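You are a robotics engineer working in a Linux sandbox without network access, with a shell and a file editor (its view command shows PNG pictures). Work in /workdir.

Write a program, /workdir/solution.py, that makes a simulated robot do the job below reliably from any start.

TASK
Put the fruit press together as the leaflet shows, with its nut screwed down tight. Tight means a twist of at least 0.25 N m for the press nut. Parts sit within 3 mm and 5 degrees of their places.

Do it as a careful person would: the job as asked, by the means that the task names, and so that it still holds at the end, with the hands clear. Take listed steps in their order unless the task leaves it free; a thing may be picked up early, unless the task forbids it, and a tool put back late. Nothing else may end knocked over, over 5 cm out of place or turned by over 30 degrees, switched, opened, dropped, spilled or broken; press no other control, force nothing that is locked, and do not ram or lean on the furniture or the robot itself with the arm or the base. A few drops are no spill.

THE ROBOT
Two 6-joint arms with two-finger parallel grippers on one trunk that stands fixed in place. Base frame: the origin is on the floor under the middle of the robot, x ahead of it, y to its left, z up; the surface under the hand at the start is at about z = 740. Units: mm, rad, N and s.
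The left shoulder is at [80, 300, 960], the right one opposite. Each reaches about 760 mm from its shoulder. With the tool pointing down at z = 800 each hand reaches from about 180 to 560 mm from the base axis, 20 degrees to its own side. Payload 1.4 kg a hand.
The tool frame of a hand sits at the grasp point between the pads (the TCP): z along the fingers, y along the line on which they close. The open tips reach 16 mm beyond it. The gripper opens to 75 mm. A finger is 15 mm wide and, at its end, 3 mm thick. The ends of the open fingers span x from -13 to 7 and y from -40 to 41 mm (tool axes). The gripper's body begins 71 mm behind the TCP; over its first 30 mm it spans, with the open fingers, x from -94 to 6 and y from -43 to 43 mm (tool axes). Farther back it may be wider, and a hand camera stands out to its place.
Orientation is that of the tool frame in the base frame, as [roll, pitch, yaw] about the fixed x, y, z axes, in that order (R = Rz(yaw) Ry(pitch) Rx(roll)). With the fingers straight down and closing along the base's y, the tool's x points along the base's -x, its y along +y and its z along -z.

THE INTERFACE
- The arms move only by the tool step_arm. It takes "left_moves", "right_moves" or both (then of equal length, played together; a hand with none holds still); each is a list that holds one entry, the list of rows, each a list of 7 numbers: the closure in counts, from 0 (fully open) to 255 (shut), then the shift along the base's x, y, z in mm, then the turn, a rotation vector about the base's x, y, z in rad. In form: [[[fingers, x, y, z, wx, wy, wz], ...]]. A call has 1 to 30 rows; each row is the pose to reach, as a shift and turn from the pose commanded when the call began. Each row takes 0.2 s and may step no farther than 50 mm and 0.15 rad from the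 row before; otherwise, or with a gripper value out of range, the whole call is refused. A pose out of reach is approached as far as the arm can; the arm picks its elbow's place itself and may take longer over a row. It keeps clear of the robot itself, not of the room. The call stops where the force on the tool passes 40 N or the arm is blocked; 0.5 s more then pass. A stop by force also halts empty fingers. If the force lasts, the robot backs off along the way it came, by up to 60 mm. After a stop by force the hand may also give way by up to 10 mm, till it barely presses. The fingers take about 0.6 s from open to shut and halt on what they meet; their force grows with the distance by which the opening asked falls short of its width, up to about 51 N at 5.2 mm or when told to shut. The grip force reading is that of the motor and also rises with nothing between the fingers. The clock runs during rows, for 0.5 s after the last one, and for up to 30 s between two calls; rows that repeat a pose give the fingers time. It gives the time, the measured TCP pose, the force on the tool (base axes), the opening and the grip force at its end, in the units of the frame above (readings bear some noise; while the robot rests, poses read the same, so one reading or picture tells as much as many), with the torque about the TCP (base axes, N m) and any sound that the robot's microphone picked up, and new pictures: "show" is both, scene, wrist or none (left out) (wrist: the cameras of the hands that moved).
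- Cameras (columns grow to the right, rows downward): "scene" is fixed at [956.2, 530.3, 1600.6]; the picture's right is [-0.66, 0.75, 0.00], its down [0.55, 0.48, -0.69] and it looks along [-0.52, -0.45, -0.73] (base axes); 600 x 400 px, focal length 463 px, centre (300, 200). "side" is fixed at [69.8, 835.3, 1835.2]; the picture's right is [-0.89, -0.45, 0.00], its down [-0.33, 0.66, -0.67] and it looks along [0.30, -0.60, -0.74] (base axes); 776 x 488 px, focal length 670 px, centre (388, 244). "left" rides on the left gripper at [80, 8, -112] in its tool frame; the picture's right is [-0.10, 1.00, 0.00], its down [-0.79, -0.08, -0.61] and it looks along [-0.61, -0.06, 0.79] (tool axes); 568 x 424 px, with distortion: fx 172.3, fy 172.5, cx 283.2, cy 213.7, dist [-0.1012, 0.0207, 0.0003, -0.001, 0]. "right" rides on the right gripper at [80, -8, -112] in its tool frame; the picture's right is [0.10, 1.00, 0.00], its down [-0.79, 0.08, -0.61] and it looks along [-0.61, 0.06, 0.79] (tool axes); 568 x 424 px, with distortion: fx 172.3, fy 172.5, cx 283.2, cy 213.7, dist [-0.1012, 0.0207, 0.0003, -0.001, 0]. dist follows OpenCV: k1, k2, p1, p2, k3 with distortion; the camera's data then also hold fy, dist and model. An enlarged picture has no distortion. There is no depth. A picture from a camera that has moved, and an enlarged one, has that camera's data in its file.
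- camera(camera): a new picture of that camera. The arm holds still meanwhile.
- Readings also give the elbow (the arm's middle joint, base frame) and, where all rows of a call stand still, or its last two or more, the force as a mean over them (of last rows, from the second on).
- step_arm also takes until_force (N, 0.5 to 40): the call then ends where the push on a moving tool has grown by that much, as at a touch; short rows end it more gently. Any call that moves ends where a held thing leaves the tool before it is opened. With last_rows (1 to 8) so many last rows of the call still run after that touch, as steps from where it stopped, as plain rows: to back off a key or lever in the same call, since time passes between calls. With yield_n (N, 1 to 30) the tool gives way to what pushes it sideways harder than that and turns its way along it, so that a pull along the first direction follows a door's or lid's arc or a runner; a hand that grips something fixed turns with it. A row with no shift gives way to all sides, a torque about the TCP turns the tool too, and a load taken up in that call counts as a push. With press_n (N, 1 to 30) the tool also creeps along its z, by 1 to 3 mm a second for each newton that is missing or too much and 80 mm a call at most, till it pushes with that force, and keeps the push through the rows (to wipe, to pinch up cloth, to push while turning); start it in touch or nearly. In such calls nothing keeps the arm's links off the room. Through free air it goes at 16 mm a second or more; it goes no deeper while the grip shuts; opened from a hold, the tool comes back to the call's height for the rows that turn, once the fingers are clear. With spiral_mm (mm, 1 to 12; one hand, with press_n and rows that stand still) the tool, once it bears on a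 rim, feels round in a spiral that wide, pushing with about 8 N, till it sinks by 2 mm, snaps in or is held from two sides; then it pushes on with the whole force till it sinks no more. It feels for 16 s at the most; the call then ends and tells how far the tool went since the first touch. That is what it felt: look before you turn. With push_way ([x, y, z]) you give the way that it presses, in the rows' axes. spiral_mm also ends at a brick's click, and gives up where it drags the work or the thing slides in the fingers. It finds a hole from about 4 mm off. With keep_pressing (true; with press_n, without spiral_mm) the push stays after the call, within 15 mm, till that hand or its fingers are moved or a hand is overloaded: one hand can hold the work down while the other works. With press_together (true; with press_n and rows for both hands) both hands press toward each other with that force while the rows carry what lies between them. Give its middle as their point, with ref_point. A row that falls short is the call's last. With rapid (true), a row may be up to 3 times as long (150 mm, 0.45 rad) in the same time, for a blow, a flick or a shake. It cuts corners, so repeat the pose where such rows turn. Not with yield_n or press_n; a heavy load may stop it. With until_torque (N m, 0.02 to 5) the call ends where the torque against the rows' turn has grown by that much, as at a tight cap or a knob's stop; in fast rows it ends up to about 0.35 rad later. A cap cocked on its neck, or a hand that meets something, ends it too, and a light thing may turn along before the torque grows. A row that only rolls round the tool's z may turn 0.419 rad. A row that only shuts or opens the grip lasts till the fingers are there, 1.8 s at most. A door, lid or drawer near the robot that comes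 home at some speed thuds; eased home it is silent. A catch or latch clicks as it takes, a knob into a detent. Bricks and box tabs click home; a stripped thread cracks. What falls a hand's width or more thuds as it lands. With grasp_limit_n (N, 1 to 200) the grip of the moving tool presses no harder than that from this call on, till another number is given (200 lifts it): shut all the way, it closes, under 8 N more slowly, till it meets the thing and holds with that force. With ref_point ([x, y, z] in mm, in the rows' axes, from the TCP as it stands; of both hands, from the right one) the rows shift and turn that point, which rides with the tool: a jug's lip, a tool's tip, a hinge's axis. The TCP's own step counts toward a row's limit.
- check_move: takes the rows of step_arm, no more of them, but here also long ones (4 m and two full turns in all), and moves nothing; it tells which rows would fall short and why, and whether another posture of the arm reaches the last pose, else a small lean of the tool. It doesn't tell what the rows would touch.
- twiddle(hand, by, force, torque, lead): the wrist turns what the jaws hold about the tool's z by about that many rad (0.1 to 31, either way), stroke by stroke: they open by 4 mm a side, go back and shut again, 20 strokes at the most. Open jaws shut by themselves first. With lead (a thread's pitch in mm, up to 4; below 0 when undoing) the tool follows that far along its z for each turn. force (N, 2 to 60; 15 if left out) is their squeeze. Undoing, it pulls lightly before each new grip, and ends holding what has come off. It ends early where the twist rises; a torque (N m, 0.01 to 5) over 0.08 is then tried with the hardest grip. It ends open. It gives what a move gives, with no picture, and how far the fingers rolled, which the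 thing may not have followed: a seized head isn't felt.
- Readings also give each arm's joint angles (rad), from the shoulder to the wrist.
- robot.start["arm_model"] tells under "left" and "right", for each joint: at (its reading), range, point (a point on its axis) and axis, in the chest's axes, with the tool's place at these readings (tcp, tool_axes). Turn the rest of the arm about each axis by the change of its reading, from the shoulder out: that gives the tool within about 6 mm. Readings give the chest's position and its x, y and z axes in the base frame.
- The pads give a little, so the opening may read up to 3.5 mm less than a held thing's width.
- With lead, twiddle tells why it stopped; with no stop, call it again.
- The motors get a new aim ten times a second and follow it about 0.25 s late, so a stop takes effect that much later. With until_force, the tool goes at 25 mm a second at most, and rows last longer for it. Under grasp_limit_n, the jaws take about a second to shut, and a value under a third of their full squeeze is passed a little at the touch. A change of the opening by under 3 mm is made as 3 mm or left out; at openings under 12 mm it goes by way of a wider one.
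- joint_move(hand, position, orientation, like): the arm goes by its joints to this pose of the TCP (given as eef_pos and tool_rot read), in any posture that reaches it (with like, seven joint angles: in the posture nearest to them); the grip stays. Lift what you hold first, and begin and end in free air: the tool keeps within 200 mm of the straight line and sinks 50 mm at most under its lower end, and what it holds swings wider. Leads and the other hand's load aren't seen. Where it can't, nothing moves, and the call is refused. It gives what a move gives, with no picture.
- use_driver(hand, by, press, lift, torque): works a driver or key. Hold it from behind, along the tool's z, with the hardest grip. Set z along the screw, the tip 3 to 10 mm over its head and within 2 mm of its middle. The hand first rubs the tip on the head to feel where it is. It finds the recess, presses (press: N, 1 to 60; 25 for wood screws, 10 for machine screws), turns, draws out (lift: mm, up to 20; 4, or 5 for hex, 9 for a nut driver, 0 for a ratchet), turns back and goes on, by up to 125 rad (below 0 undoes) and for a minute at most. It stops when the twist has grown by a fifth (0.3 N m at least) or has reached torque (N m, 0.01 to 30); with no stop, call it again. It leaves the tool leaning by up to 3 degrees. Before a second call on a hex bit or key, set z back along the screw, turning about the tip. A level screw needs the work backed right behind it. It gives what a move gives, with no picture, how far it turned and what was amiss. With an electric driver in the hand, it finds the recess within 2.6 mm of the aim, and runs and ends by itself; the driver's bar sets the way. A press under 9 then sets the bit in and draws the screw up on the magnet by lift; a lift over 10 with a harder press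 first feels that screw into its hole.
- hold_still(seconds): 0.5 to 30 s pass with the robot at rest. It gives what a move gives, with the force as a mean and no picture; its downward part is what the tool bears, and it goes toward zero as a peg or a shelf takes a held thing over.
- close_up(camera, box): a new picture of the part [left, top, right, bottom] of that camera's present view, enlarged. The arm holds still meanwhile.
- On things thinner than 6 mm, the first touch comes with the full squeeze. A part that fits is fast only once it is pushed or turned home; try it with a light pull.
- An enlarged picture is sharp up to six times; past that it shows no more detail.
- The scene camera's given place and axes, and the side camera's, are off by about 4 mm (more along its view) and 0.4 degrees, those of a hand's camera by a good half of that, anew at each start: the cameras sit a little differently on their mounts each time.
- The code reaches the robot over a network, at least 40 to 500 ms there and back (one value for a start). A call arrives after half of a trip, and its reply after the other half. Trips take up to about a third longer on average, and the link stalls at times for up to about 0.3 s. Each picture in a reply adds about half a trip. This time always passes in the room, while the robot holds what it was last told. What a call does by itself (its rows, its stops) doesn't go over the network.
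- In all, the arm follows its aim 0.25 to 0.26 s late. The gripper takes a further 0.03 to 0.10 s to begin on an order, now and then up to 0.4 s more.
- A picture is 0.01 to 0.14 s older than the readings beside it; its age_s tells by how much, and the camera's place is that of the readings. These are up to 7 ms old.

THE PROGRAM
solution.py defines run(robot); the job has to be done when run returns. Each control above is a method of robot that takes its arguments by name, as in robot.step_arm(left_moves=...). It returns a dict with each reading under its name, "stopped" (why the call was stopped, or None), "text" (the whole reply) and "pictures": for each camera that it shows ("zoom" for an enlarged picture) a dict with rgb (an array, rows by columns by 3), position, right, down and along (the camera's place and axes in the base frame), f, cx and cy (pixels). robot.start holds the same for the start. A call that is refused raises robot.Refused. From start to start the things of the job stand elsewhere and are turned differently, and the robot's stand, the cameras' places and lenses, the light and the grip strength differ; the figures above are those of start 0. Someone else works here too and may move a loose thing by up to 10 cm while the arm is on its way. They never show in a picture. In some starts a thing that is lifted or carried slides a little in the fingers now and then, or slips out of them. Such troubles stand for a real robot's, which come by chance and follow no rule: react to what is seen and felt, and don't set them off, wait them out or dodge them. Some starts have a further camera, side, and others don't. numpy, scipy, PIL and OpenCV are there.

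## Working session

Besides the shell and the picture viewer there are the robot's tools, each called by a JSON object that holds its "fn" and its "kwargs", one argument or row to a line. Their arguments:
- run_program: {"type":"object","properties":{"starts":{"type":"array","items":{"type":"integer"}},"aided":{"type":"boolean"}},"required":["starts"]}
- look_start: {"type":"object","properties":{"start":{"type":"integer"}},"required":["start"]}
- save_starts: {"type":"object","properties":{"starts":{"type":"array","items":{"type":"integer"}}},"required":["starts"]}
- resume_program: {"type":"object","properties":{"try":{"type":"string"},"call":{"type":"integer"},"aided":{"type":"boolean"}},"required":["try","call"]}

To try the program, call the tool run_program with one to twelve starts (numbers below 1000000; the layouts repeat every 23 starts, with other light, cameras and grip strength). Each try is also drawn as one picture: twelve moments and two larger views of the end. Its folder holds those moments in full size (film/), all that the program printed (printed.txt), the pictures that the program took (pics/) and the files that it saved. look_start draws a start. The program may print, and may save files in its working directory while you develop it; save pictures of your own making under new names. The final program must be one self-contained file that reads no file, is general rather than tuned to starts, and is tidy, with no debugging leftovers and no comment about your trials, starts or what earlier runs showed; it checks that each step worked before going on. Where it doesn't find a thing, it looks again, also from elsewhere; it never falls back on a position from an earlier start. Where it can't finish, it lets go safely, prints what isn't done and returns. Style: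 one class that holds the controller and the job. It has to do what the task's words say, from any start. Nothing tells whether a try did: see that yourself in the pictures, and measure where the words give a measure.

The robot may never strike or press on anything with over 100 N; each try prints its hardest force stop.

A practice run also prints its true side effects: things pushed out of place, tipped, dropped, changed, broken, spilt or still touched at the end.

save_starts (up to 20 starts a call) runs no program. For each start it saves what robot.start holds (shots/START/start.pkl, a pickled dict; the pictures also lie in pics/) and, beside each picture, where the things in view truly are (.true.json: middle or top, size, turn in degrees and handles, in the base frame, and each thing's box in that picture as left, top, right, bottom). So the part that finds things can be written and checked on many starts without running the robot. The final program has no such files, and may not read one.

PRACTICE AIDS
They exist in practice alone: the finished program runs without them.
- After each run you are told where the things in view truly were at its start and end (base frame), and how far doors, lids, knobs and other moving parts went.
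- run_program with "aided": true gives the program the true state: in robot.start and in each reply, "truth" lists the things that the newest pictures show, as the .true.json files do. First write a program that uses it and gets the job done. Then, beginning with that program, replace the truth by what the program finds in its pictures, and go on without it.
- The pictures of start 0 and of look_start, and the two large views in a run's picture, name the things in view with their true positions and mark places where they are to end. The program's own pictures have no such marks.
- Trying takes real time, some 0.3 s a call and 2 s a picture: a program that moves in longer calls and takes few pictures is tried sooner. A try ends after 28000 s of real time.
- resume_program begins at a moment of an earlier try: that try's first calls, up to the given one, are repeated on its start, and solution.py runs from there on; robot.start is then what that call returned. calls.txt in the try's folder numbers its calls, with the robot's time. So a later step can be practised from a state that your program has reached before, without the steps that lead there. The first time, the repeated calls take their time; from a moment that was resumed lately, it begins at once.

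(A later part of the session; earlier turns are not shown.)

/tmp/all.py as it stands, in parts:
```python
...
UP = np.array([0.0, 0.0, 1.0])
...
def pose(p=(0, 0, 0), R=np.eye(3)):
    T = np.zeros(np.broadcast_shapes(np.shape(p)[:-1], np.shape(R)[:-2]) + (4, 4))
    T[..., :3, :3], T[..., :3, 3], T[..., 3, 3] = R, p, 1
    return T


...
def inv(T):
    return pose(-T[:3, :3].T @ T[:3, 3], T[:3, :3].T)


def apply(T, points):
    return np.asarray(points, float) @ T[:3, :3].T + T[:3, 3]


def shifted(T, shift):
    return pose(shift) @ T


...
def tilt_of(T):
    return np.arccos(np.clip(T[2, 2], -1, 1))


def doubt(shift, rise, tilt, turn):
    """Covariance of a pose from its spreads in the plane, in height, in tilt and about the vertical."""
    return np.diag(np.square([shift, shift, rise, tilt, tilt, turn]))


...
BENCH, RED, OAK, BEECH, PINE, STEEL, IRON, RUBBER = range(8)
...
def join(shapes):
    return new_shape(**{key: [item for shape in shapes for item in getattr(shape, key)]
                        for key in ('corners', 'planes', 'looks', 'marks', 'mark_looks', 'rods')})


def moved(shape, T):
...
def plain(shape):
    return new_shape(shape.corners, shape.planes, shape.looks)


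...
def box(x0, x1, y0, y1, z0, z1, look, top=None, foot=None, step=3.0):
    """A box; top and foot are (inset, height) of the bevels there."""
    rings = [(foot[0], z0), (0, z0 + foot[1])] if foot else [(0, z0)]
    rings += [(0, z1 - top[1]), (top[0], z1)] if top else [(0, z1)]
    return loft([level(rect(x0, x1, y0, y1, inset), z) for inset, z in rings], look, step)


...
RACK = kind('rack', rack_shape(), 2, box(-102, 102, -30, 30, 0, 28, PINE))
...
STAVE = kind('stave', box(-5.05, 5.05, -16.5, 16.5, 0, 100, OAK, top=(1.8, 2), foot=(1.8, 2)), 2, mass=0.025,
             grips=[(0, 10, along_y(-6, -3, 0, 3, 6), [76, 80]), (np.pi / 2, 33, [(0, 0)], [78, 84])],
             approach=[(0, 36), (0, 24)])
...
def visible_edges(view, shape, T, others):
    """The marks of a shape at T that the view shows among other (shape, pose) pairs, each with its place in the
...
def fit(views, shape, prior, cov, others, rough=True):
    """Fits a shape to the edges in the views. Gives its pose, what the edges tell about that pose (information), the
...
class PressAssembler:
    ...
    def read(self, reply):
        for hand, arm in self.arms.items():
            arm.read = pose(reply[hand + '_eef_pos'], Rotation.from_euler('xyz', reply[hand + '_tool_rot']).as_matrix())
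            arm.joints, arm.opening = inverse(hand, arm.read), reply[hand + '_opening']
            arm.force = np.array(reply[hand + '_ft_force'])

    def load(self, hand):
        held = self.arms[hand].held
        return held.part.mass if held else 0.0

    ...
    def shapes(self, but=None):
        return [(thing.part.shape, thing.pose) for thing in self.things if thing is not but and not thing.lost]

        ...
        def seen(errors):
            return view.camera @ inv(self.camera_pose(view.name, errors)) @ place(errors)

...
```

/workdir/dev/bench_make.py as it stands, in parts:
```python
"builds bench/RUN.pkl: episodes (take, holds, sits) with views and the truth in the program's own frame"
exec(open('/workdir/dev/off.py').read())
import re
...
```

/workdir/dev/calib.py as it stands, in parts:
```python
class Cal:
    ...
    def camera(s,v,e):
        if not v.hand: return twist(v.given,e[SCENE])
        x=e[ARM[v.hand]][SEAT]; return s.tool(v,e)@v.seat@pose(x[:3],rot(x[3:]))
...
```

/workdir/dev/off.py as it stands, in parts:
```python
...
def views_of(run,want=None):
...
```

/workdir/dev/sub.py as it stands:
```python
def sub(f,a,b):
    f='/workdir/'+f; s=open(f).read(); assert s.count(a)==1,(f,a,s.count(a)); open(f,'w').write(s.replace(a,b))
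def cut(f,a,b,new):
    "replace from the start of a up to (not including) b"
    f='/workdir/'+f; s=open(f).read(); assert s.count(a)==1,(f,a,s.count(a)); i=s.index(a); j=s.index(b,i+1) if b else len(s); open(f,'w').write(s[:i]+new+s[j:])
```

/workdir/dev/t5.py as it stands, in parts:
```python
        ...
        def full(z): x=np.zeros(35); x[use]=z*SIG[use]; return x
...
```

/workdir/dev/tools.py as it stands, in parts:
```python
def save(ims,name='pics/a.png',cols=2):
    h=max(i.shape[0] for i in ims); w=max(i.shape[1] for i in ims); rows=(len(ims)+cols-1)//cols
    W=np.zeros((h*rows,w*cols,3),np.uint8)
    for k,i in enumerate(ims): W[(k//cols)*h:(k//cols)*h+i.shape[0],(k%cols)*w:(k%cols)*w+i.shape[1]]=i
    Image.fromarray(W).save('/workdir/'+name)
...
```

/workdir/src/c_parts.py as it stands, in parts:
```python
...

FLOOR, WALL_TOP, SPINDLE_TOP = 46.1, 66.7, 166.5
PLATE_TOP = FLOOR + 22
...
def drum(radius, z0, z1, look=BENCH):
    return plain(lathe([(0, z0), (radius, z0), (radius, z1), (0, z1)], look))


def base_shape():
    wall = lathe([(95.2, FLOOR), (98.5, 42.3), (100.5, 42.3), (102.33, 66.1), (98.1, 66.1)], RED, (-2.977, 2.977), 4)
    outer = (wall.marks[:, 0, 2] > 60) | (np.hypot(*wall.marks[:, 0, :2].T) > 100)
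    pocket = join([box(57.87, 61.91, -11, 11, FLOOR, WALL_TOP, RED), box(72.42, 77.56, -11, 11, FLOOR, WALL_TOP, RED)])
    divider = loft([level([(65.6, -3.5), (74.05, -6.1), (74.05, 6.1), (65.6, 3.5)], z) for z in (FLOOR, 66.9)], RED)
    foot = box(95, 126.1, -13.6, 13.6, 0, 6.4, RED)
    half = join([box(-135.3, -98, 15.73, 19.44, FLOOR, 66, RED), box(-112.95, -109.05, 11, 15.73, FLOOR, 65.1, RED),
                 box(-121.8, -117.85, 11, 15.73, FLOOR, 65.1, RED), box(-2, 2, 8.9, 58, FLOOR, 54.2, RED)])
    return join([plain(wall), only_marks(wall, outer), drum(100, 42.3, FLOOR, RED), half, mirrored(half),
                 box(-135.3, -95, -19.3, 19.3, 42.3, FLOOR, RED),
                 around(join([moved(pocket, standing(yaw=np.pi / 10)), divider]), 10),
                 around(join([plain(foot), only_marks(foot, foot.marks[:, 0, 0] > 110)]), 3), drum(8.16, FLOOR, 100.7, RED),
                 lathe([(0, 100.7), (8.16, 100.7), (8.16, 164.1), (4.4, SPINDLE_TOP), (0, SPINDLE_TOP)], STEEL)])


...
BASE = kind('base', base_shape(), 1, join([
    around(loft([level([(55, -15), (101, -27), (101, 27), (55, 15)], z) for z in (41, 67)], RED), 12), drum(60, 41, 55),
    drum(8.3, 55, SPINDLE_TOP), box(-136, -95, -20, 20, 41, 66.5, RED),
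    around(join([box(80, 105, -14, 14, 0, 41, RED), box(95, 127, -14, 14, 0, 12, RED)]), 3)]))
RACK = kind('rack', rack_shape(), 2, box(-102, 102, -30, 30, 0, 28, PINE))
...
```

```bash
cd /workdir; cat > /tmp/e.py <<'E'
exec(open('/workdir/dev/sub.py').read())
f='src/c_parts.py'
sub(f,'46.1, 66.7, 166.5','45.0, 65.6, 165.4')
sub(f,'(98.5, 42.3), (100.5, 42.3), (102.33, 66.1), (98.1, 66.1)','(98.5, 41.2), (100.5, 41.2), (102.33, 65), (98.1, 65)')
sub(f,'(FLOOR, 66.9)','(FLOOR, 65.8)')
sub(f,'15.73, 19.44, FLOOR, 66, RED), box(-112.95, -109.05, 11, 15.73, FLOOR, 65.1, RED)','15.73, 19.44, FLOOR, 65, RED), box(-112.95, -109.05, 11, 15.73, FLOOR, 64, RED)')
sub(f,'15.73, FLOOR, 65.1, RED), box(-2, 2, 8.9, 58, FLOOR, 54.2, RED)','15.73, FLOOR, 64, RED), box(-2, 2, 8.9, 58, FLOOR, 53, RED)')
sub(f,'drum(100, 42.3, FLOOR','drum(100, 41.2, FLOOR')
sub(f,'19.3, 42.3, FLOOR','19.3, 41.2, FLOOR')
sub(f,'drum(8.16, FLOOR, 100.7, RED)','drum(8.16, FLOOR, 99.6, RED)')
sub(f,'[(0, 100.7), (8.16, 100.7), (8.16, 164.1)','[(0, 99.6), (8.16, 99.6), (8.16, 163)')
sub(f,'for z in (41, 67)], RED), 12), drum(60, 41, 55)','for z in (40, 66)], RED), 12), drum(60, 40, 54)')
sub(f,'drum(8.3, 55, SPINDLE_TOP), box(-136, -95, -20, 20, 41, 66.5, RED)','drum(8.3, 54, SPINDLE_TOP), box(-136, -95, -20, 20, 40, 65.5, RED)')
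sub(f,'box(80, 105, -14, 14, 0, 41, RED)','box(80, 105, -14, 14, 0, 40, RED)')
E
python /tmp/e.py; cat > dev/bench.py <<'E'
exec(open('/workdir/dev/off.py').read())
CEN={'STAVE': [0, 0, 50], 'PLATE': [29.5, 0, 21], 'BLOCK': [0, 0, 33], 'HOOP': [0, 0, 11.5], 'COLLAR': [0, 0, 8]}
def episodes(runs=None,ctx=None,name=None):
    for f in sorted(glob.glob('/workdir/bench/*.pkl')):
        run=os.path.basename(f)[:-4]
        if runs and not any(r in run for r in runs): continue
        items,dz=pickle.load(open(f,'rb'))
        for i,it in enumerate(items): it.before=items[i-1]; it.after=items[(i+1)%len(items)]
        items=[it for it in items if (not ctx or it.ctx==ctx) and (not name or it.name in name)]
        V=views_of(run,{n for it in items for n,_ in it.views})
        for it in items:
            it.part=globals()[it.name]; it.seen=[]
            for n,c in it.views:
                v=V[n]; v.camera=c; v.screens=[(s,shifted(T,dz*UP)) for s,T in v.screens]; it.seen.append(v)
            it.shapes=[(globals()[n].shape,T) for n,T in it.others]
            yield it
            for v in it.seen: v.slopes={}
def err(it,T): return it.true-apply(T,CEN[it.name]) if it.true is not None else np.full(3,np.nan)
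def overlay(v,shape,poses,others,text=''):
    im=(255*(v.raw/255)**0.7).astype(np.uint8)
    for T,col in zip(poses,[(0,255,255),(255,0,255),(255,255,0)]):
        E=visible_edges(v,shape,T,others)
        for uv in E.uv: cv2.circle(im,tuple(np.rint(uv*16).astype(int)),12,col,-1,cv2.LINE_AA,4)
    cv2.putText(im,text,(3,14),0,.45,(255,255,0)); return im
def sheet(name,ims,cols=4,w=480):
    ims=[cv2.resize(im,(w,int(w*im.shape[0]/im.shape[1])),interpolation=cv2.INTER_AREA) for im in ims]; h=max(i.shape[0] for i in ims)
    S=np.zeros((h*((len(ims)+cols-1)//cols),w*cols,3),np.uint8)
    for k,im in enumerate(ims): S[k//cols*h:k//cols*h+im.shape[0],k%cols*w:k%cols*w+w]=im
    Image.fromarray(S).save('/workdir/pics/'+name)
E
cat > /tmp/a.py <<'E'
exec(open('/workdir/dev/bench.py').read())
for it in episodes(ctx='examine_hold'):
    if it.true is None or it.before.ctx!='take': continue
    R=it.prior[:3,:3]
    print(it.run[4:],it.views[0][0],it.name,'prior err',err(it,it.prior)@R,'tilt %.1f'%np.degrees(tilt_of(it.prior)),'| fit err',err(it,it.pose)@R,'tilt %.1f'%np.degrees(tilt_of(it.pose)),'true tilt',it.tilt,'sup %.2f'%it.support)
E
python /tmp/a.py
```

```text
start0 21 PLATE prior err [-0.14  0.33 -0.18] tilt 0.7 | fit err [-0.06 -0.21  0.13] tilt 0.6 true tilt 0.0 sup 0.73
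start0 26 PLATE prior err [ 1.71 -0.84 -2.75] tilt 0.2 | fit err [ 1.83 -0.54  0.22] tilt 2.4 true tilt 2.0 sup 0.66
start0 28 PLATE prior err [-0.2  -0.21  0.3 ] tilt 0.1 | fit err [-0.1  -0.35 -0.08] tilt 0.6 true tilt 0.0 sup 0.72
start0 33 BLOCK prior err [-0.32  1.49 -0.77] tilt 0.2 | fit err [ 0.1  -0.81  0.41] tilt 3.2 true tilt 3.0 sup 0.60
start0 38 BLOCK prior err [ 0.16 -1.31  0.53] tilt 0.2 | fit err [ 0.65 -0.94  0.28] tilt 1.6 true tilt 0.0 sup 0.68
start0 43 STAVE prior err [-0.26 -2.73 -0.79] tilt 0.3 | fit err [-0.36 -0.26  0.31] tilt 0.6 true tilt 0.0 sup 0.66
start0 48 STAVE prior err [ 0.63 -2.2  -1.56] tilt 0.2 | fit err [ 0.56 -1.16  0.11] tilt 0.3 true tilt 1.0 sup 0.64
start0 53 STAVE prior err [ 0.86  0.5  -1.12] tilt 0.4 | fit err [ 0.57  0.19 -0.27] tilt 0.1 true tilt 0.0 sup 0.47
start0 58 STAVE prior err [ 0.62 -2.23 -2.1 ] tilt 0.1 | fit err [ 0.5  -0.45 -0.27] tilt 0.7 true tilt 0.0 sup 0.60
start0 63 STAVE prior err [ 0.9  -0.33 -1.74] tilt 0.2 | fit err [ 0.89  0.05 -0.4 ] tilt 0.1 true tilt 0.0 sup 0.77
start0 68 STAVE prior err [-0.15 -0.48 -1.28] tilt 0.4 | fit err [-0.    0.12  0.04] tilt 0.4 true tilt 0.0 sup 0.68
start0 73 STAVE prior err [ 1.11 -1.2  -3.25] tilt 0.4 | fit err [ 0.41 -0.46 -0.67] tilt 0.3 true tilt 1.0 sup 0.74
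start0 78 STAVE prior err [-0.11 -0.55 -1.39] tilt 0.4 | fit err [ 0.05 -0.23 -0.44] tilt 0.6 true tilt 1.0 sup 0.80
start0 83 STAVE prior err [ 0.57 -1.18 -2.05] tilt 0.2 | fit err [ 0.51 -0.61 -3.49] tilt 1.2 true tilt 0.0 sup 0.68
start0 88 STAVE prior err [-0.44 -0.57 -2.62] tilt 0.4 | fit err [-0.18 -0.23 -0.56] tilt 0.3 true tilt 0.0 sup 0.73
start0 96 HOOP prior err [-1.14  2.55  6.62] tilt 1.9 | fit err [-0.85 -1.13 -0.63] tilt 4.2 true tilt 4.0 sup 0.58
start0 101 HOOP prior err [-1.27  1.62  6.09] tilt 1.5 | fit err [-1.46 -0.29 -0.3 ] tilt 4.2 true tilt 4.0 sup 0.60
start1 21 PLATE prior err [-0.24  1.84  0.15] tilt 0.2 | fit err [0.18 0.33 0.4 ] tilt 1.5 true tilt 1.0 sup 0.64
start1 26 PLATE prior err [-1.11 -2.    0.92] tilt 0.4 | fit err [-1.3  -1.86  0.37] tilt 0.4 true tilt 1.0 sup 0.67
start1 30 PLATE prior err [ 0.6  -0.6   0.69] tilt 0.4 | fit err [-0.25 -0.41 -0.05] tilt 0.7 true tilt 0.0 sup 0.72
start1 35 BLOCK prior err [-0.28  1.09 -0.23] tilt 0.1 | fit err [-0.54  0.08  0.03] tilt 1.0 true tilt 1.0 sup 0.67
start1 40 BLOCK prior err [ 0.66 -3.19 -1.11] tilt 0.4 | fit err [ 0.69 -0.31  0.78] tilt 0.9 true tilt 1.0 sup 0.59
start1 45 STAVE prior err [ 0.3  -0.31 -0.82] tilt 0.5 | fit err [ 0.54  0.25 -0.29] tilt 0.7 true tilt 0.0 sup 0.77
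start1 50 STAVE prior err [-0.6  -2.29 -1.86] tilt 0.2 | fit err [-0.32 -3.72 -3.77] tilt 3.2 true tilt 1.0 sup 0.75
start12 21 PLATE prior err [-0.49  1.03  0.4 ] tilt 0.3 | fit err [-0.17  0.4   0.81] tilt 1.1 true tilt 1.0 sup 0.66
start12 26 PLATE prior err [0.21 0.6  0.46] tilt 0.8 | fit err [ 0.11 -0.38  0.66] tilt 0.5 true tilt 1.0 sup 0.66
start12 31 BLOCK prior err [ 0.23 -1.24  0.5 ] tilt 0.1 | fit err [0.24 1.29 1.34] tilt 1.2 true tilt 0.0 sup 0.62
start12 36 BLOCK prior err [-0.36 -2.03 -0.37] tilt 0.5 | fit err [-0.3  -0.43 -1.55] tilt 2.5 true tilt 0.0 sup 0.71
start12 41 STAVE prior err [-0.1  -1.06 -0.23] tilt 0.3 | fit err [-0.26 -2.6  -1.27] tilt 0.4 true tilt 0.0 sup 0.69
start12 46 STAVE prior err [ 0.13 -0.83  0.07] tilt 1.5 | fit err [ 0.55  0.44 -0.01] tilt 2.1 true tilt 1.0 sup 0.66
start12 51 STAVE prior err [-0.55  0.04 -0.58] tilt 0.1 | fit err [-0.49 -0.3  -0.37] tilt 0.2 true tilt 0.0 sup 0.55
start12 56 STAVE prior err [-0.15 -0.5  -0.53] tilt 0.1 | fit err [ 0.03 -0.38  0.34] tilt 0.2 true tilt 0.0 sup 0.70
start12 61 STAVE prior err [-0.13  0.75 -0.94] tilt 0.4 | fit err [ 0.14  0.26 -0.53] tilt 0.1 true tilt 1.0 sup 0.75
start12 66 STAVE prior err [-0.58 -1.84 -1.  ] tilt 0.5 | fit err [-0.56 -0.43 -0.33] tilt 0.4 true tilt 0.0 sup 0.68
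start12 71 STAVE prior err [ 0.31  0.95 -1.82] tilt 0.6 | fit err [ 0.42  0.62 -0.74] tilt 0.8 true tilt 0.0 sup 0.75
start12 76 STAVE prior err [ 0.09 -0.85 -1.82] tilt 0.6 | fit err [-0.02 -0.06 -0.24] tilt 0.8 true tilt 0.0 sup 0.78
start12 81 STAVE prior err [-0.34  0.39 -0.86] tilt 0.2 | fit err [-0.54  0.34 -1.92] tilt 0.5 true tilt 0.0 sup 0.65
start12 86 STAVE prior err [ 0.23  0.22 -2.09] tilt 0.2 | fit err [ 0.22 -0.22 -0.8 ] tilt 1.2 true tilt 0.0 sup 0.69
start12 91 HOOP prior err [-0.83  3.62  3.98] tilt 1.9 | fit err [-0.64 -0.08 -0.13] tilt 3.4 true tilt 3.0 sup 0.63
start13 21 PLATE prior err [-2.72 -0.26  0.07] tilt 0.3 | fit err [-0.43  0.29  0.62] tilt 1.4 true tilt 1.0 sup 0.72
start13 26 PLATE prior err [ 0.29 -0.82  0.02] tilt 0.2 | fit err [ 0.29 -0.33  0.61] tilt 0.4 true tilt 0.0 sup 0.76
start13 31 BLOCK prior err [ 0.13  1.13 -0.12] tilt 0.2 | fit err [ 0.05 -0.33  0.02] tilt 1.2 true tilt 1.0 sup 0.66
start13 36 BLOCK prior err [-0.62  1.71  1.2 ] tilt 0.1 | fit err [0.24 0.44 0.75] tilt 1.2 true tilt 1.0 sup 0.69
start13 41 STAVE prior err [-0.44 -1.05 -0.7 ] tilt 0.4 | fit err [-0.33  0.1   1.19] tilt 0.6 true tilt 0.0 sup 0.63
start13 46 STAVE prior err [ 0.   -0.83 -1.39] tilt 0.3 | fit err [ 0.05  0.14 -0.07] tilt 0.1 true tilt 0.0 sup 0.67
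start13 51 STAVE prior err [-0.27  0.12 -0.47] tilt 0.4 | fit err [-0.19  0.44  0.2 ] tilt 0.4 true tilt 0.0 sup 0.46
start13 56 STAVE prior err [ 0.16 -1.64 -1.63] tilt 0.0 | fit err [ 0.22 -0.94 -0.69] tilt 0.2 true tilt 0.0 sup 0.73
start13 61 STAVE prior err [-0.08 -0.05 -1.49] tilt 0.6 | fit err [ 0.18  0.44 -0.39] tilt 0.2 true tilt 1.0 sup 0.76
start13 66 STAVE prior err [-0.11 -2.44 -1.72] tilt 0.6 | fit err [ 0.02 -0.43 -0.53] tilt 0.4 true tilt 0.0 sup 0.73
start13 71 STAVE prior err [-0.08 -0.39 -1.13] tilt 0.3 | fit err [-0.21  0.34 -0.35] tilt 0.2 true tilt 1.0 sup 0.69
start13 76 STAVE prior err [ 0.14 -0.59 -1.18] tilt 0.4 | fit err [-0.19  0.18 -0.35] tilt 0.8 true tilt 1.0 sup 0.78
start13 81 STAVE prior err [-0.63  0.19 -2.04] tilt 0.6 | fit err [-0.63 -0.09 -1.01] tilt 0.7 true tilt 0.0 sup 0.70
start13 86 STAVE prior err [ 0.22 -0.17 -1.01] tilt 0.1 | fit err [ 0.11  0.65 -0.4 ] tilt 0.3 true tilt 0.0 sup 0.75
start13 91 HOOP prior err [-1.23  0.5   4.48] tilt 0.1 | fit err [ 1.06 -0.89 -2.42] tilt 4.7 true tilt 5.0 sup 0.61
start13 96 HOOP prior err [-1.31 -4.76 -2.04] tilt 0.1 | fit err [-0.18 -0.04 -2.05] tilt 0.8 true tilt 1.0 sup 0.70
start2 27 PLATE prior err [-3.17 -0.44  0.72] tilt 0.4 | fit err [-0.32 -0.83 -0.18] tilt 0.5 true tilt 1.0 sup 0.76
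start2 32 PLATE prior err [ 0.57 -1.17  0.69] tilt 0.3 | fit err [ 0.71 -0.91  1.07] tilt 0.7 true tilt 2.0 sup 0.70
start2 34 PLATE prior err [ 0.33 -0.    0.11] tilt 1.1 | fit err [0.06 0.04 0.3 ] tilt 1.1 true tilt 2.0 sup 0.73
start2 39 BLOCK prior err [ 1.1   1.2  -1.52] tilt 0.2 | fit err [ 0.54  0.4  -0.64] tilt 1.3 true tilt 1.0 sup 0.78
start2 44 BLOCK prior err [0.1  1.42 1.14] tilt 0.3 | fit err [-0.55  0.58  0.86] tilt 1.6 true tilt 1.0 sup 0.69
start2 49 STAVE prior err [ 0.55 -0.81 -0.55] tilt 0.6 | fit err [ 0.17 -0.39 -0.17] tilt 1.1 true tilt 1.0 sup 0.79
start2 54 STAVE prior err [ 0.38 -1.3  -1.32] tilt 0.3 | fit err [ 0.7  -1.53 -0.8 ] tilt 0.7 true tilt 1.0 sup 0.67
start2 59 STAVE prior err [-0.36 -1.81 -1.17] tilt 0.3 | fit err [-0.31 -0.83 -0.39] tilt 1.0 true tilt 0.0 sup 0.71
start2 64 STAVE prior err [ 0.49 -1.15 -0.91] tilt 0.2 | fit err [ 0.63 -0.62 -0.1 ] tilt 0.1 true tilt 0.0 sup 0.44
start2 69 STAVE prior err [ 1.15 -1.54 -2.58] tilt 0.5 | fit err [ 0.95 -3.66 -2.49] tilt 0.6 true tilt 1.0 sup 0.41
start2 74 STAVE prior err [-0.54  2.7  -0.8 ] tilt 0.2 | fit err [-0.53  3.32 -1.13] tilt 0.8 true tilt 3.0 sup 0.43
start3 23 PLATE prior err [0.34 1.55 1.07] tilt 0.7 | fit err [0.74 0.18 0.93] tilt 0.7 true tilt 0.0 sup 0.64
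start3 28 PLATE prior err [-0.58  0.18  0.61] tilt 0.6 | fit err [-0.44  0.4   0.84] tilt 0.3 true tilt 0.0 sup 0.66
start3 33 BLOCK prior err [-1.16  1.32  1.93] tilt 0.5 | fit err [-0.83  0.14  0.82] tilt 0.6 true tilt 1.0 sup 0.56
start3 38 BLOCK prior err [ 0.64 -0.97 -0.77] tilt 0.1 | fit err [ 0.01 -0.31  0.21] tilt 0.7 true tilt 1.0 sup 0.60
start3 43 BLOCK prior err [ 0.49 -2.51 -0.88] tilt 0.4 | fit err [ 0.27 -0.44  0.16] tilt 0.5 true tilt 1.0 sup 0.69
start3 48 STAVE prior err [ 0.09 -0.57 -0.8 ] tilt 0.4 | fit err [-0.28 -0.23 -0.45] tilt 0.8 true tilt 1.0 sup 0.58
start3 53 STAVE prior err [-0.03 -0.49 -1.81] tilt 0.2 | fit err [ 0.3  -0.45 -0.34] tilt 0.3 true tilt 0.0 sup 0.63
start3 58 STAVE prior err [-0.45 -2.39 -1.5 ] tilt 0.1 | fit err [-0.69 -0.57  0.3 ] tilt 0.5 true tilt 0.0 sup 0.56
start3 63 STAVE prior err [ 0.1  -0.39 -0.82] tilt 0.1 | fit err [ 0.21 -0.24  0.25] tilt 0.6 true tilt 1.0 sup 0.65
start3 68 STAVE prior err [-0.02  1.21 -2.02] tilt 0.4 | fit err [ 0.03 -0.01 -0.84] tilt 0.9 true tilt 0.0 sup 0.72
start3 73 STAVE prior err [-0.2  -0.49 -1.22] tilt 0.8 | fit err [-0.16 -0.15 -0.12] tilt 0.6 true tilt 1.0 sup 0.69
start6 21 PLATE prior err [-2.13 -0.2   0.62] tilt 0.1 | fit err [-0.33 -0.18  0.68] tilt 0.5 true tilt 1.0 sup 0.77
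start6 26 PLATE prior err [0.15 0.6  0.1 ] tilt 0.6 | fit err [0.16 2.49 0.2 ] tilt 0.8 true tilt 1.0 sup 0.69
start6 31 BLOCK prior err [-0.19  0.8   0.65] tilt 0.2 | fit err [-0.26  0.17 -0.1 ] tilt 0.9 true tilt 1.0 sup 0.69
start6 36 BLOCK prior err [0.33 1.34 0.38] tilt 0.1 | fit err [0.13 0.46 1.26] tilt 0.4 true tilt 1.0 sup 0.58
start8 21 PLATE prior err [-0.36 -0.02  0.28] tilt 0.1 | fit err [-0.06 -0.74  0.28] tilt 0.5 true tilt 1.0 sup 0.73
start8 26 PLATE prior err [-0.02  1.6   0.4 ] tilt 0.5 | fit err [ 0.17 -0.05  0.78] tilt 0.1 true tilt 1.0 sup 0.72
start8 31 BLOCK prior err [-0.23  1.06  1.75] tilt 1.5 | fit err [-0.77  0.87  0.23] tilt 1.9 true tilt 1.0 sup 0.67
start8 36 BLOCK prior err [-0.32  0.5  -0.03] tilt 0.6 | fit err [-0.22 -0.25  0.34] tilt 0.2 true tilt 0.0 sup 0.57
start8 41 STAVE prior err [-0.53 -0.75  0.24] tilt 0.4 | fit err [-0.66 -0.72 -0.15] tilt 0.9 true tilt 1.0 sup 0.69
start8 46 STAVE prior err [-2.23  0.75 -0.39] tilt 0.4 | fit err [-0.13  0.2  -2.28] tilt 1.0 true tilt 2.0 sup 0.69
start8 51 STAVE prior err [ 2.32 -0.46 -5.35] tilt 0.1 | fit err [-0.45 -0.27 -3.81] tilt 2.1 true tilt 5.0 sup 0.62
start8 56 STAVE prior err [ 1.84  0.92 -7.36] tilt 0.2 | fit err [ 0.03  0.91 -4.3 ] tilt 1.2 true tilt 1.0 sup 0.65
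start8 61 STAVE prior err [-0.56  0.55 -6.18] tilt 0.1 | fit err [-0.45  0.26 -2.07] tilt 0.2 true tilt 0.0 sup 0.74
start8 66 STAVE prior err [-0.27 -0.68  0.37] tilt 0.6 | fit err [-0.19 -0.31 -0.15] tilt 0.8 true tilt 1.0 sup 0.70
start8 71 STAVE prior err [-1.05 -1.72 -1.81] tilt 0.7 | fit err [-0.84 -1.14 -0.31] tilt 0.8 true tilt 1.0 sup 0.76
start8 76 STAVE prior err [-0.26 -0.35 -1.  ] tilt 0.3 | fit err [-0.16 -0.69 -0.6 ] tilt 0.4 true tilt 1.0 sup 0.60
start8 81 STAVE prior err [-0.47 -0.42 -2.3 ] tilt 0.3 | fit err [-0.24 -0.73 -0.27] tilt 0.0 true tilt 0.0 sup 0.61
start8 86 STAVE prior err [-0.65  0.15 -1.23] tilt 0.3 | fit err [-0.72 -0.58 -0.99] tilt 0.2 true tilt 0.0 sup 0.78
start8 91 STAVE prior err [ 0.31 -0.95 -1.19] tilt 0.6 | fit err [ 0.24 -1.21 -1.36] tilt 0.6 true tilt 1.0 sup 0.75
start8 96 STAVE prior err [-0.22 -1.16  0.51] tilt 1.1 | fit err [-0.04 -0.9   0.2 ] tilt 1.4 true tilt 1.0 sup 0.54
start8 101 STAVE prior err [-0.34  0.92  3.03] tilt 0.6 | fit err [-0.29  0.75  0.31] tilt 0.5 true tilt 1.0 sup 0.66
start8 106 STAVE prior err [-0.22 -2.86 -2.  ] tilt 0.2 | fit err [-0.32  2.4  -1.11] tilt 2.4 true tilt 1.0 sup 0.62
start8 111 STAVE prior err [0.29 2.51 0.57] tilt 0.1 | fit err [-0.   -2.35 -1.33] tilt 2.5 true tilt 2.0 sup 0.62
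start8 119 HOOP prior err [-0.35  0.89 -1.91] tilt 0.5 | fit err [ 0.49 -0.76 -1.01] tilt 1.8 true tilt 1.0 sup 0.54
start8 124 COLLAR prior err [0.   1.57 0.18] tilt 0.4 | fit err [-0.18 -0.23 -0.67] tilt 0.9 true tilt 0.0 sup 0.66
```

```bash
cd /workdir; cat > /tmp/a.py <<'E'
exec(open('/workdir/dev/bench.py').read())
want={('009_start0',83),('009_start1',50),('009_start12',41),('019_start8',106),('019_start8',111),('019_start8',56)}
ims=[]
for it in episodes(ctx='examine_hold'):
    if (it.run,it.views[0][0]) in want:
        for v in it.seen: ims.append(overlay(v,it.part.shape,[it.pose],it.shapes,'%s %d'%(it.run,v.number)))
sheet('m017.png',ims,4,500)
E
python /tmp/a.py
```

```text
(no output)
```

View /workdir/pics/m017.png

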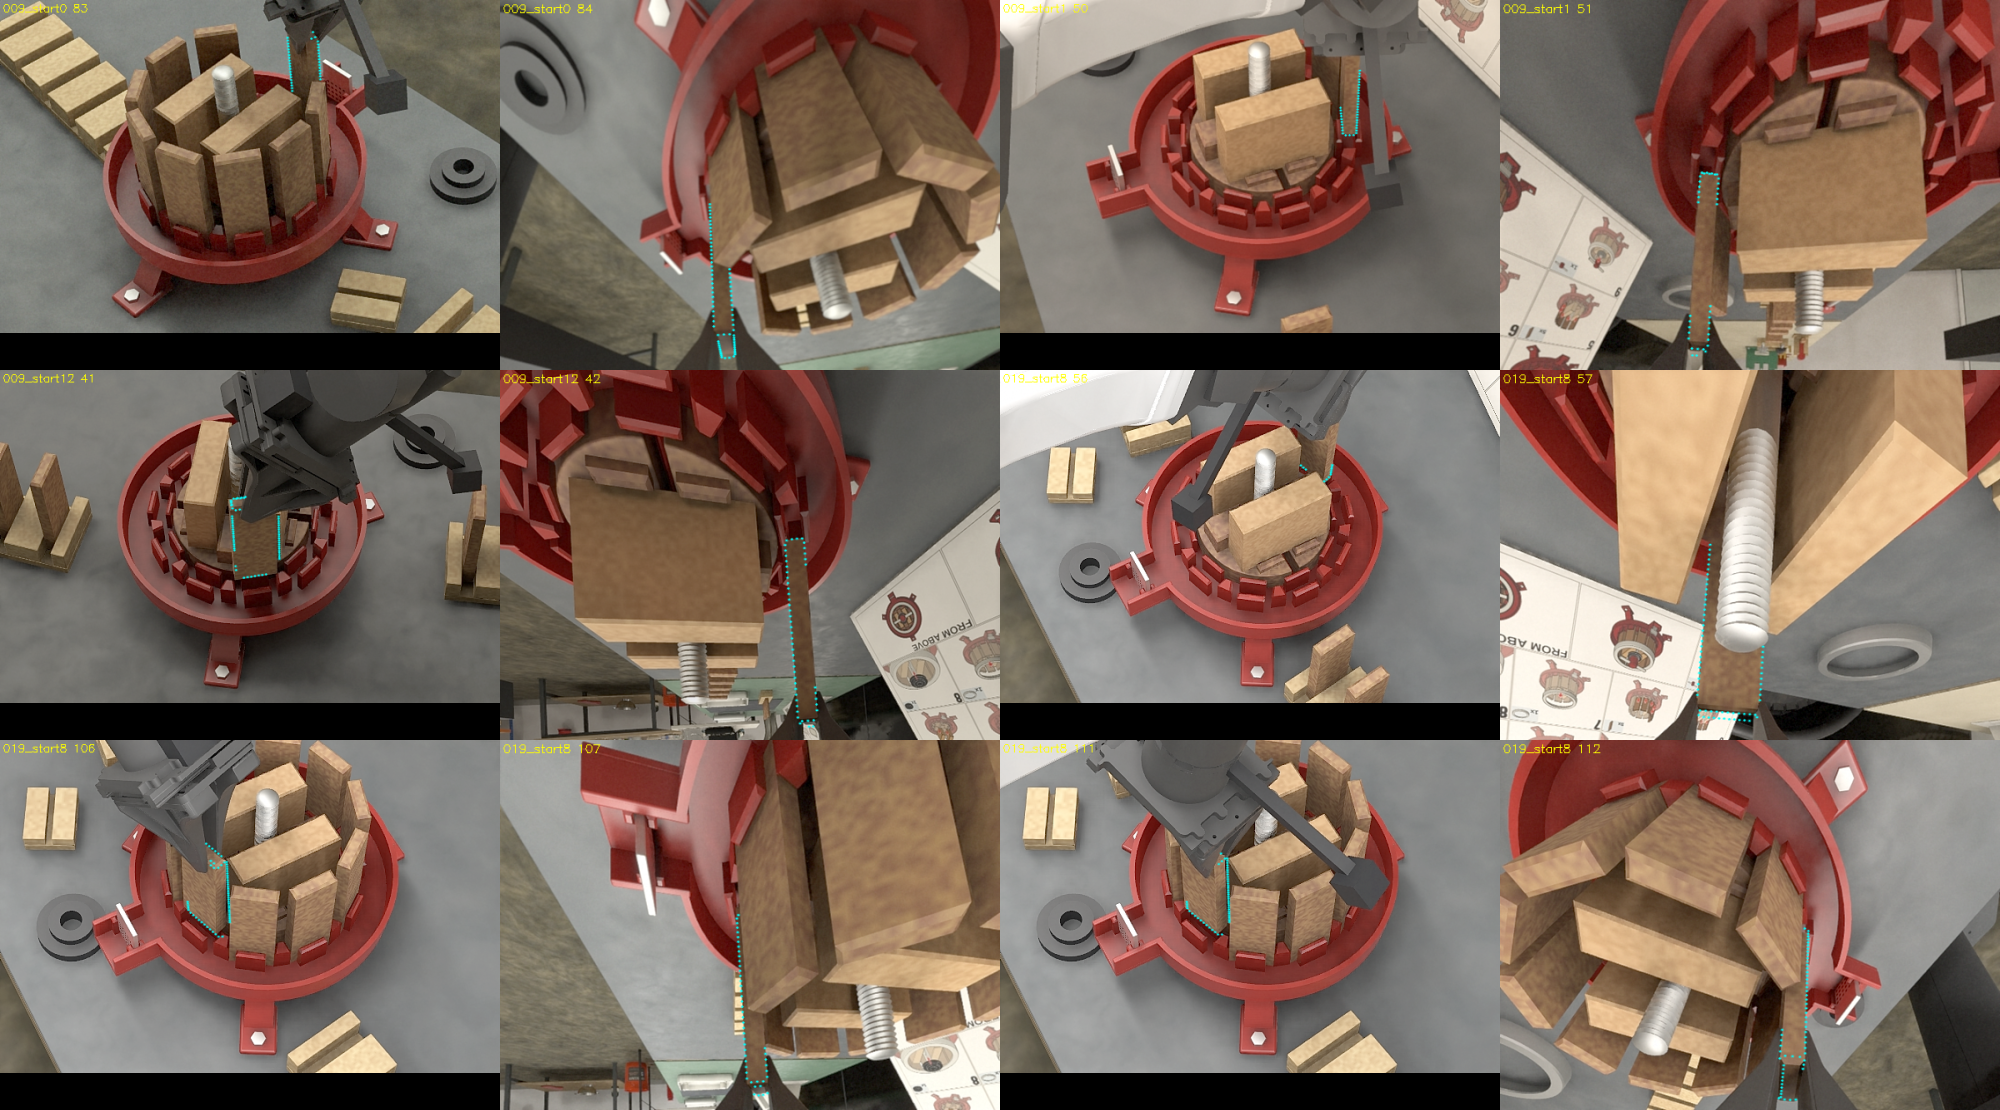

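```bash
cd /workdir; cat > /tmp/a.py <<'E'
exec(open('/workdir/dev/bench.py').read())
res={}
for it in episodes(ctx='take',name=['STAVE']):
    nx=it.after
    if nx.ctx!='examine_hold' or nx.true is None or it.prior[2,3]>760: continue
    prior=it.prior.copy(); prior[2,3]=748
    v=it.seen; out={}
    out['old']=it.pose
    out['same']=fit(v,STAVE.shape,prior,doubt(4,1.5,0.01,0.06),it.shapes).pose
    out['tight']=fit(v,STAVE.shape,prior,doubt(4,0.3,0.003,0.06),it.shapes).pose
    k=min((i for i,(s,T) in enumerate(it.shapes) if s is RACK.shape),key=lambda i:np.linalg.norm((it.shapes[i][1]-prior)[:3,3]))
    RT=it.shapes[k][1]
    mine=[(s,T) for s,T in it.shapes if s is STAVE.shape and np.abs(apply(inv(RT),T[:3,3]))[1]<10 and np.linalg.norm((T-RT)[:3,3])<100]
    mine=[(s,pose(np.r_[T[:2,3],748],T[:3,:3])) for s,T in mine]+[(STAVE.shape,prior)]
    rest=[(s,T) for i,(s,T) in enumerate(it.shapes) if i!=k and not any(np.linalg.norm((T-S)[:2,3])<1 for _,S in mine)]
    whole=join([RACK.shape]+[moved(s,inv(RT)@T) for s,T in mine])
    f=fit(v,whole,RT,doubt(4,2,0.01,0.04),rest); D=f.pose@inv(RT)
    out['whole']=D@prior
    oth=rest+[(RACK.shape,f.pose)]+[(s,D@T) for s,T in mine[:-1]]
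    out['whole+']=fit(v,STAVE.shape,D@prior,doubt(1.0,0.3,0.004,0.02),oth,rough=False).pose
    w2=join([RACK.shape]+[plain(moved(s,inv(RT)@T)) for s,T in mine])
    f2=fit(v,w2,RT,doubt(4,2,0.01,0.04),rest); D=f2.pose@inv(RT)
    out['rack']=D@prior
    out['rack+']=fit(v,STAVE.shape,D@prior,doubt(1.5,0.3,0.004,0.02),oth,rough=False).pose
    # direction of the hand's view in the part's frame
    sgn=np.sign((it.prior[:3,1])@(it.prior[:3,3]-v[0].camera[:3,3]))
    line=''
    for key,T in out.items():
        e=err(nx,nx.prior@inv(it.pose)@T)@nx.prior[:3,:3]; e[1]*=sgn
        res.setdefault(key,[]).append(e); line+=' %s %5.1f %5.1f'%(key,e[1],e[2])
    print(it.run[4:],it.views[0][0],'%.2f %.2f'%(f.support,f2.support),line,flush=True)
for k,e in res.items(): print(k,np.mean(e,0),np.std(e,0))
E
time python /tmp/a.py
```

```text
start0 42 0.72 0.72  old   2.7  -0.8 same   3.2  -1.0 tight   6.2   2.2 whole   0.9  -0.2 whole+   1.1  -0.3 rack   0.9  -0.2 rack+   1.3  -0.3
start0 47 0.72 0.74  old   2.2  -1.6 same   2.5  -1.8 tight   6.4  -4.0 whole   1.2  -0.8 whole+   1.4  -0.9 rack   1.1  -0.6 rack+   1.3  -0.7
start0 52 0.70 0.70  old   0.5  -1.1 same   0.7  -1.4 tight   0.4  -1.0 whole  -0.2  -0.6 whole+   0.1  -0.7 rack  -0.1  -0.6 rack+   0.1  -0.8
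start0 57 0.73 0.74  old   2.2  -2.1 same   2.5  -2.5 tight   3.1  -3.2 whole   1.9  -1.7 whole+   2.0  -1.8 rack   1.8  -1.5 rack+   1.8  -1.6
start0 62 0.73 0.75  old   0.3  -1.7 same   1.0  -2.8 tight   0.5  -2.0 whole   0.3  -1.9 whole+   0.4  -1.9 rack   0.2  -1.7 rack+   0.3  -1.8
start0 67 0.68 0.72  old   0.5  -1.3 same   0.7  -1.6 tight   0.5  -1.4 whole  -0.1  -0.8 whole+   0.1  -0.9 rack  -0.3  -0.4 rack+  -0.2  -0.5
start0 72 0.70 0.75  old   1.2  -3.3 same   1.5  -3.6 tight   1.7  -3.8 whole   0.9  -3.0 whole+   1.0  -3.0 rack   0.7  -2.7 rack+   0.8  -2.8
start0 77 0.71 0.77  old   0.6  -1.4 same   0.7  -1.7 tight   0.5  -1.4 whole   0.3  -1.0 whole+   0.4  -1.1 rack   0.2  -0.6 rack+   0.1  -0.7
start0 82 0.73 0.74  old   1.2  -2.0 same   1.4  -2.3 tight   1.3  -2.1 whole   0.6  -1.6 whole+   0.8  -1.7 rack   0.6  -1.6 rack+   0.8  -1.7
start0 87 0.70 0.73  old   0.6  -2.6 same   0.9  -3.1 tight   0.1  -2.2 whole   0.1  -2.4 whole+   0.4  -2.5 rack   0.1  -2.3 rack+   0.4  -2.5
start1 44 0.76 0.75  old   0.3  -0.8 same   1.1  -1.4 tight  -1.1   0.8 whole   0.4  -1.1 whole+   0.7  -1.2 rack   0.4  -1.0 rack+   0.8  -1.2
start1 49 0.73 0.71  old   2.3  -1.9 same   2.4  -2.0 tight   3.1  -2.6 whole   1.3  -1.3 whole+   1.7  -1.4 rack   1.3  -1.2 rack+   1.7  -1.4
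start12 40 0.76 0.75  old   1.1  -0.2 same   1.3  -0.4 tight  -1.1   2.3 whole   1.2  -0.4 whole+   1.5  -0.4 rack   1.1  -0.3 rack+   1.5  -0.4
start12 45 0.74 0.73  old   0.8   0.1 same   1.0  -0.1 tight   0.8   0.1 whole   0.9  -0.2 whole+   1.2  -0.2 rack   0.8   0.1 rack+   1.0  -0.0
start12 50 0.77 0.75  old  -0.0  -0.6 same   1.2  -1.6 tight  -0.5  -0.2 whole   0.2  -0.9 whole+   0.4  -0.9 rack  -0.1  -0.5 rack+  -0.0  -0.6
start12 55 0.72 0.73  old   0.5  -0.5 same   0.5  -0.6 tight   0.3  -0.4 whole   0.6  -0.9 whole+   0.8  -0.9 rack   0.6  -0.7 rack+   0.7  -0.8
start12 60 0.76 0.77  old  -0.8  -0.9 same  -0.4  -1.4 tight  -0.8  -1.0 whole  -0.3  -1.8 whole+  -0.2  -1.8 rack  -0.3  -1.6 rack+  -0.3  -1.7
start12 65 0.74 0.73  old   1.8  -1.0 same   2.1  -1.3 tight   1.4  -0.5 whole   0.9  -0.1 whole+   1.2  -0.3 rack   0.8   0.1 rack+   1.1  -0.1
start12 70 0.73 0.76  old   0.9  -1.8 same   1.2  -2.2 tight   0.8  -1.7 whole   0.9  -1.9 whole+   1.0  -1.9 rack   0.7  -1.5 rack+   0.8  -1.6
start12 75 0.73 0.77  old   0.9  -1.8 same   1.1  -2.3 tight   0.4  -1.2 whole   0.2  -1.0 whole+   0.4  -1.1 rack   0.1  -0.6 rack+   0.2  -0.7
start12 80 0.73 0.75  old  -0.4  -0.9 same  -0.0  -1.2 tight  -0.4  -0.8 whole   0.1  -1.5 whole+   0.3  -1.5 rack   0.1  -1.5 rack+   0.3  -1.5
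start12 85 0.70 0.73  old  -0.2  -2.1 same   0.1  -2.5 tight  -0.2  -2.2 whole   0.2  -2.7 whole+   0.3  -2.7 rack  -0.1  -2.1 rack+  -0.1  -2.2
start13 40 0.75 0.72  old   1.0  -0.7 same   1.2  -0.8 tight  -0.0   1.1 whole   1.0  -0.8 whole+   1.3  -0.9 rack   1.1  -0.8 rack+   1.4  -0.9
start13 45 0.75 0.73  old   0.8  -1.4 same   1.7  -2.0 tight   0.8  -1.2 whole   0.3  -1.2 whole+   0.7  -1.3 rack   0.4  -1.2 rack+   0.9  -1.3
start13 50 0.75 0.75  old  -0.1  -0.5 same   1.2  -1.7 tight  -0.2  -0.3 whole   0.0  -0.8 whole+   0.2  -0.8 rack  -0.2  -0.4 rack+  -0.1  -0.5
start13 55 0.72 0.72  old   1.6  -1.6 same   1.9  -2.0 tight   1.1  -1.2 whole   1.3  -1.5 whole+   1.5  -1.5 rack   1.2  -1.2 rack+   1.4  -1.4
start13 60 0.73 0.74  old   0.0  -1.5 same   0.4  -1.9 tight  -0.3  -1.1 whole   0.1  -1.7 whole+   0.2  -1.8 rack   0.0  -1.5 rack+   0.1  -1.6
start13 65 0.72 0.74  old   2.4  -1.7 same   1.9  -1.2 tight   1.5  -0.8 whole   1.8  -1.3 whole+   2.0  -1.3 rack   1.5  -0.6 rack+   1.5  -0.7
start13 70 0.72 0.74  old  -0.4  -1.1 same  -0.2  -1.4 tight  -0.7  -0.8 whole   0.1  -1.8 whole+   0.3  -1.9 rack   0.2  -1.8 rack+   0.3  -1.9
start13 75 0.71 0.75  old   0.6  -1.2 same   0.9  -1.6 tight   0.1  -0.5 whole   0.3  -0.9 whole+   0.4  -1.0 rack   0.2  -0.5 rack+   0.2  -0.6
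start13 80 0.74 0.76  old  -0.2  -2.0 same   0.1  -2.5 tight  -0.5  -1.6 whole  -0.1  -2.4 whole+   0.0  -2.5 rack  -0.2  -2.0 rack+  -0.2  -2.1
start13 85 0.73 0.75  old   0.2  -1.0 same   0.5  -1.4 tight  -0.1  -0.7 whole  -0.2  -0.8 whole+  -0.0  -0.9 rack  -0.3  -0.7 rack+  -0.1  -0.8
start2 48 0.76 0.74  old   0.8  -0.5 same   1.0  -0.7 tight   0.5  -0.3 whole   0.8  -0.8 whole+   1.1  -0.7 rack   0.8  -0.8 rack+   1.2  -0.8
start2 53 0.74 0.74  old   1.3  -1.3 same   1.5  -1.4 tight   3.6  -3.4 whole   0.5  -0.9 whole+   0.9  -1.0 rack   0.6  -1.0 rack+   1.1  -1.1
start2 58 0.74 0.73  old   1.8  -1.2 same   1.9  -1.2 tight   1.3  -0.7 whole   1.1  -0.9 whole+   1.5  -1.0 rack   1.2  -0.9 rack+   1.5  -1.0
start2 63 0.73 0.71  old   1.1  -0.9 same   1.4  -1.2 tight   2.4  -2.0 whole   0.2  -0.3 whole+   0.5  -0.4 rack   0.2  -0.3 rack+   0.5  -0.4
start2 68 0.73 0.72  old   1.5  -2.6 same   1.7  -2.8 tight   1.7  -2.7 whole   0.7  -2.0 whole+   0.9  -2.0 rack   0.7  -2.0 rack+   0.9  -2.0
start3 47 0.77 0.74  old   0.6  -0.8 same   1.6  -1.4 tight   0.3  -0.5 whole   0.4  -0.9 whole+   0.7  -0.9 rack   0.3  -0.7 rack+   0.7  -0.8
start3 52 0.71 0.71  old   0.5  -1.8 same   0.9  -2.2 tight   0.6  -1.9 whole   0.4  -1.9 whole+   0.7  -2.0 rack   0.4  -1.9 rack+   0.7  -2.0
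start3 57 0.72 0.72  old   2.4  -1.5 same   2.6  -1.7 tight   2.1  -1.2 whole   1.4  -0.8 whole+   1.7  -0.8 rack   1.4  -0.6 rack+   1.7  -0.8
start3 62 0.72 0.71  old   0.4  -0.8 same   1.1  -1.6 tight   0.8  -1.3 whole   0.3  -0.8 whole+   0.4  -0.8 rack   0.2  -0.6 rack+   0.3  -0.7
start3 67 0.71 0.72  old  -1.2  -2.0 same  -0.8  -2.6 tight  -1.3  -1.9 whole  -0.8  -2.8 whole+  -0.7  -2.8 rack  -0.8  -2.7 rack+  -0.8  -2.7
start3 72 0.72 0.74  old   0.5  -1.2 same   0.8  -1.6 tight   0.8  -1.6 whole  -0.0  -0.8 whole+   0.2  -0.9 rack  -0.2  -0.3 rack+  -0.0  -0.5
start8 40 0.76 0.82  old  -0.7   0.2 same  -0.7   0.1 tight  -0.8   1.3 whole  -0.8  -0.1 whole+  -0.8  -0.1 rack  -0.7   0.1 rack+  -0.8   0.0
start8 65 0.71 0.73  old   0.7   0.4 same   0.9   0.2 tight  -0.4   2.4 whole   0.7   0.1 whole+   1.1   0.0 rack   0.7   0.2 rack+   1.0   0.1
start8 70 0.73 0.72  old   1.7  -1.8 same   1.2  -1.5 tight  -1.9  -0.1 whole   1.2  -1.6 whole+   1.4  -1.7 rack   1.1  -1.4 rack+   1.3  -1.5
start8 75 0.72 0.71  old   0.4  -1.0 same   0.7  -1.4 tight  -0.5  -0.2 whole   0.4  -1.2 whole+   0.6  -1.3 rack   0.3  -1.0 rack+   0.5  -1.1
start8 80 0.71 0.75  old   0.4  -2.3 same   1.3  -3.6 tight   0.2  -2.1 whole   0.8  -3.0 whole+   0.9  -3.0 rack   0.8  -2.7 rack+   0.8  -2.8
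start8 85 0.69 0.72  old  -0.2  -1.2 same   0.1  -1.6 tight  -0.4  -0.9 whole   0.4  -2.1 whole+   0.5  -2.1 rack   0.2  -1.7 rack+   0.2  -1.8
start8 90 0.69 0.74  old   1.0  -1.2 same   1.2  -1.6 tight   0.5  -0.3 whole   0.9  -0.9 whole+   0.9  -1.0 rack   0.9  -0.3 rack+   0.6  -0.5
start8 95 0.74 0.74  old   1.2   0.5 same   1.4   0.4 tight  -0.4   3.1 whole   1.4   0.1 whole+   1.8   0.0 rack   1.4   0.1 rack+   1.8   0.1
start8 100 0.73 0.76  old  -0.9   3.0 same  -0.5   2.7 tight  -1.7   3.7 whole   2.1  -0.2 whole+   2.8  -0.2 rack   1.9  -0.1 rack+   2.7  -0.1
start8 105 0.74 0.77  old   2.9  -2.0 same   3.1  -2.2 tight   2.9  -2.1 whole   1.5  -1.2 whole+   2.1  -1.4 rack   1.3  -0.9 rack+   1.9  -1.1
old [-0.01  0.78 -1.19] [0.46 0.94 0.95]
same [ 0.    1.11 -1.55] [0.62 0.88 1.02]
tight [-0.07  0.67 -0.87] [0.71 1.63 1.59]
whole [-0.    0.58 -1.21] [0.58 0.62 0.77]
whole+ [ 0.08  0.81 -1.26] [0.6  0.69 0.76]
rack [-0.02  0.52 -1.01] [0.6  0.61 0.76]
rack+ [ 0.09  0.71 -1.11] [0.61 0.72 0.75]
real	0m17.717s
user	0m16.534s
sys	0m0.852s
```

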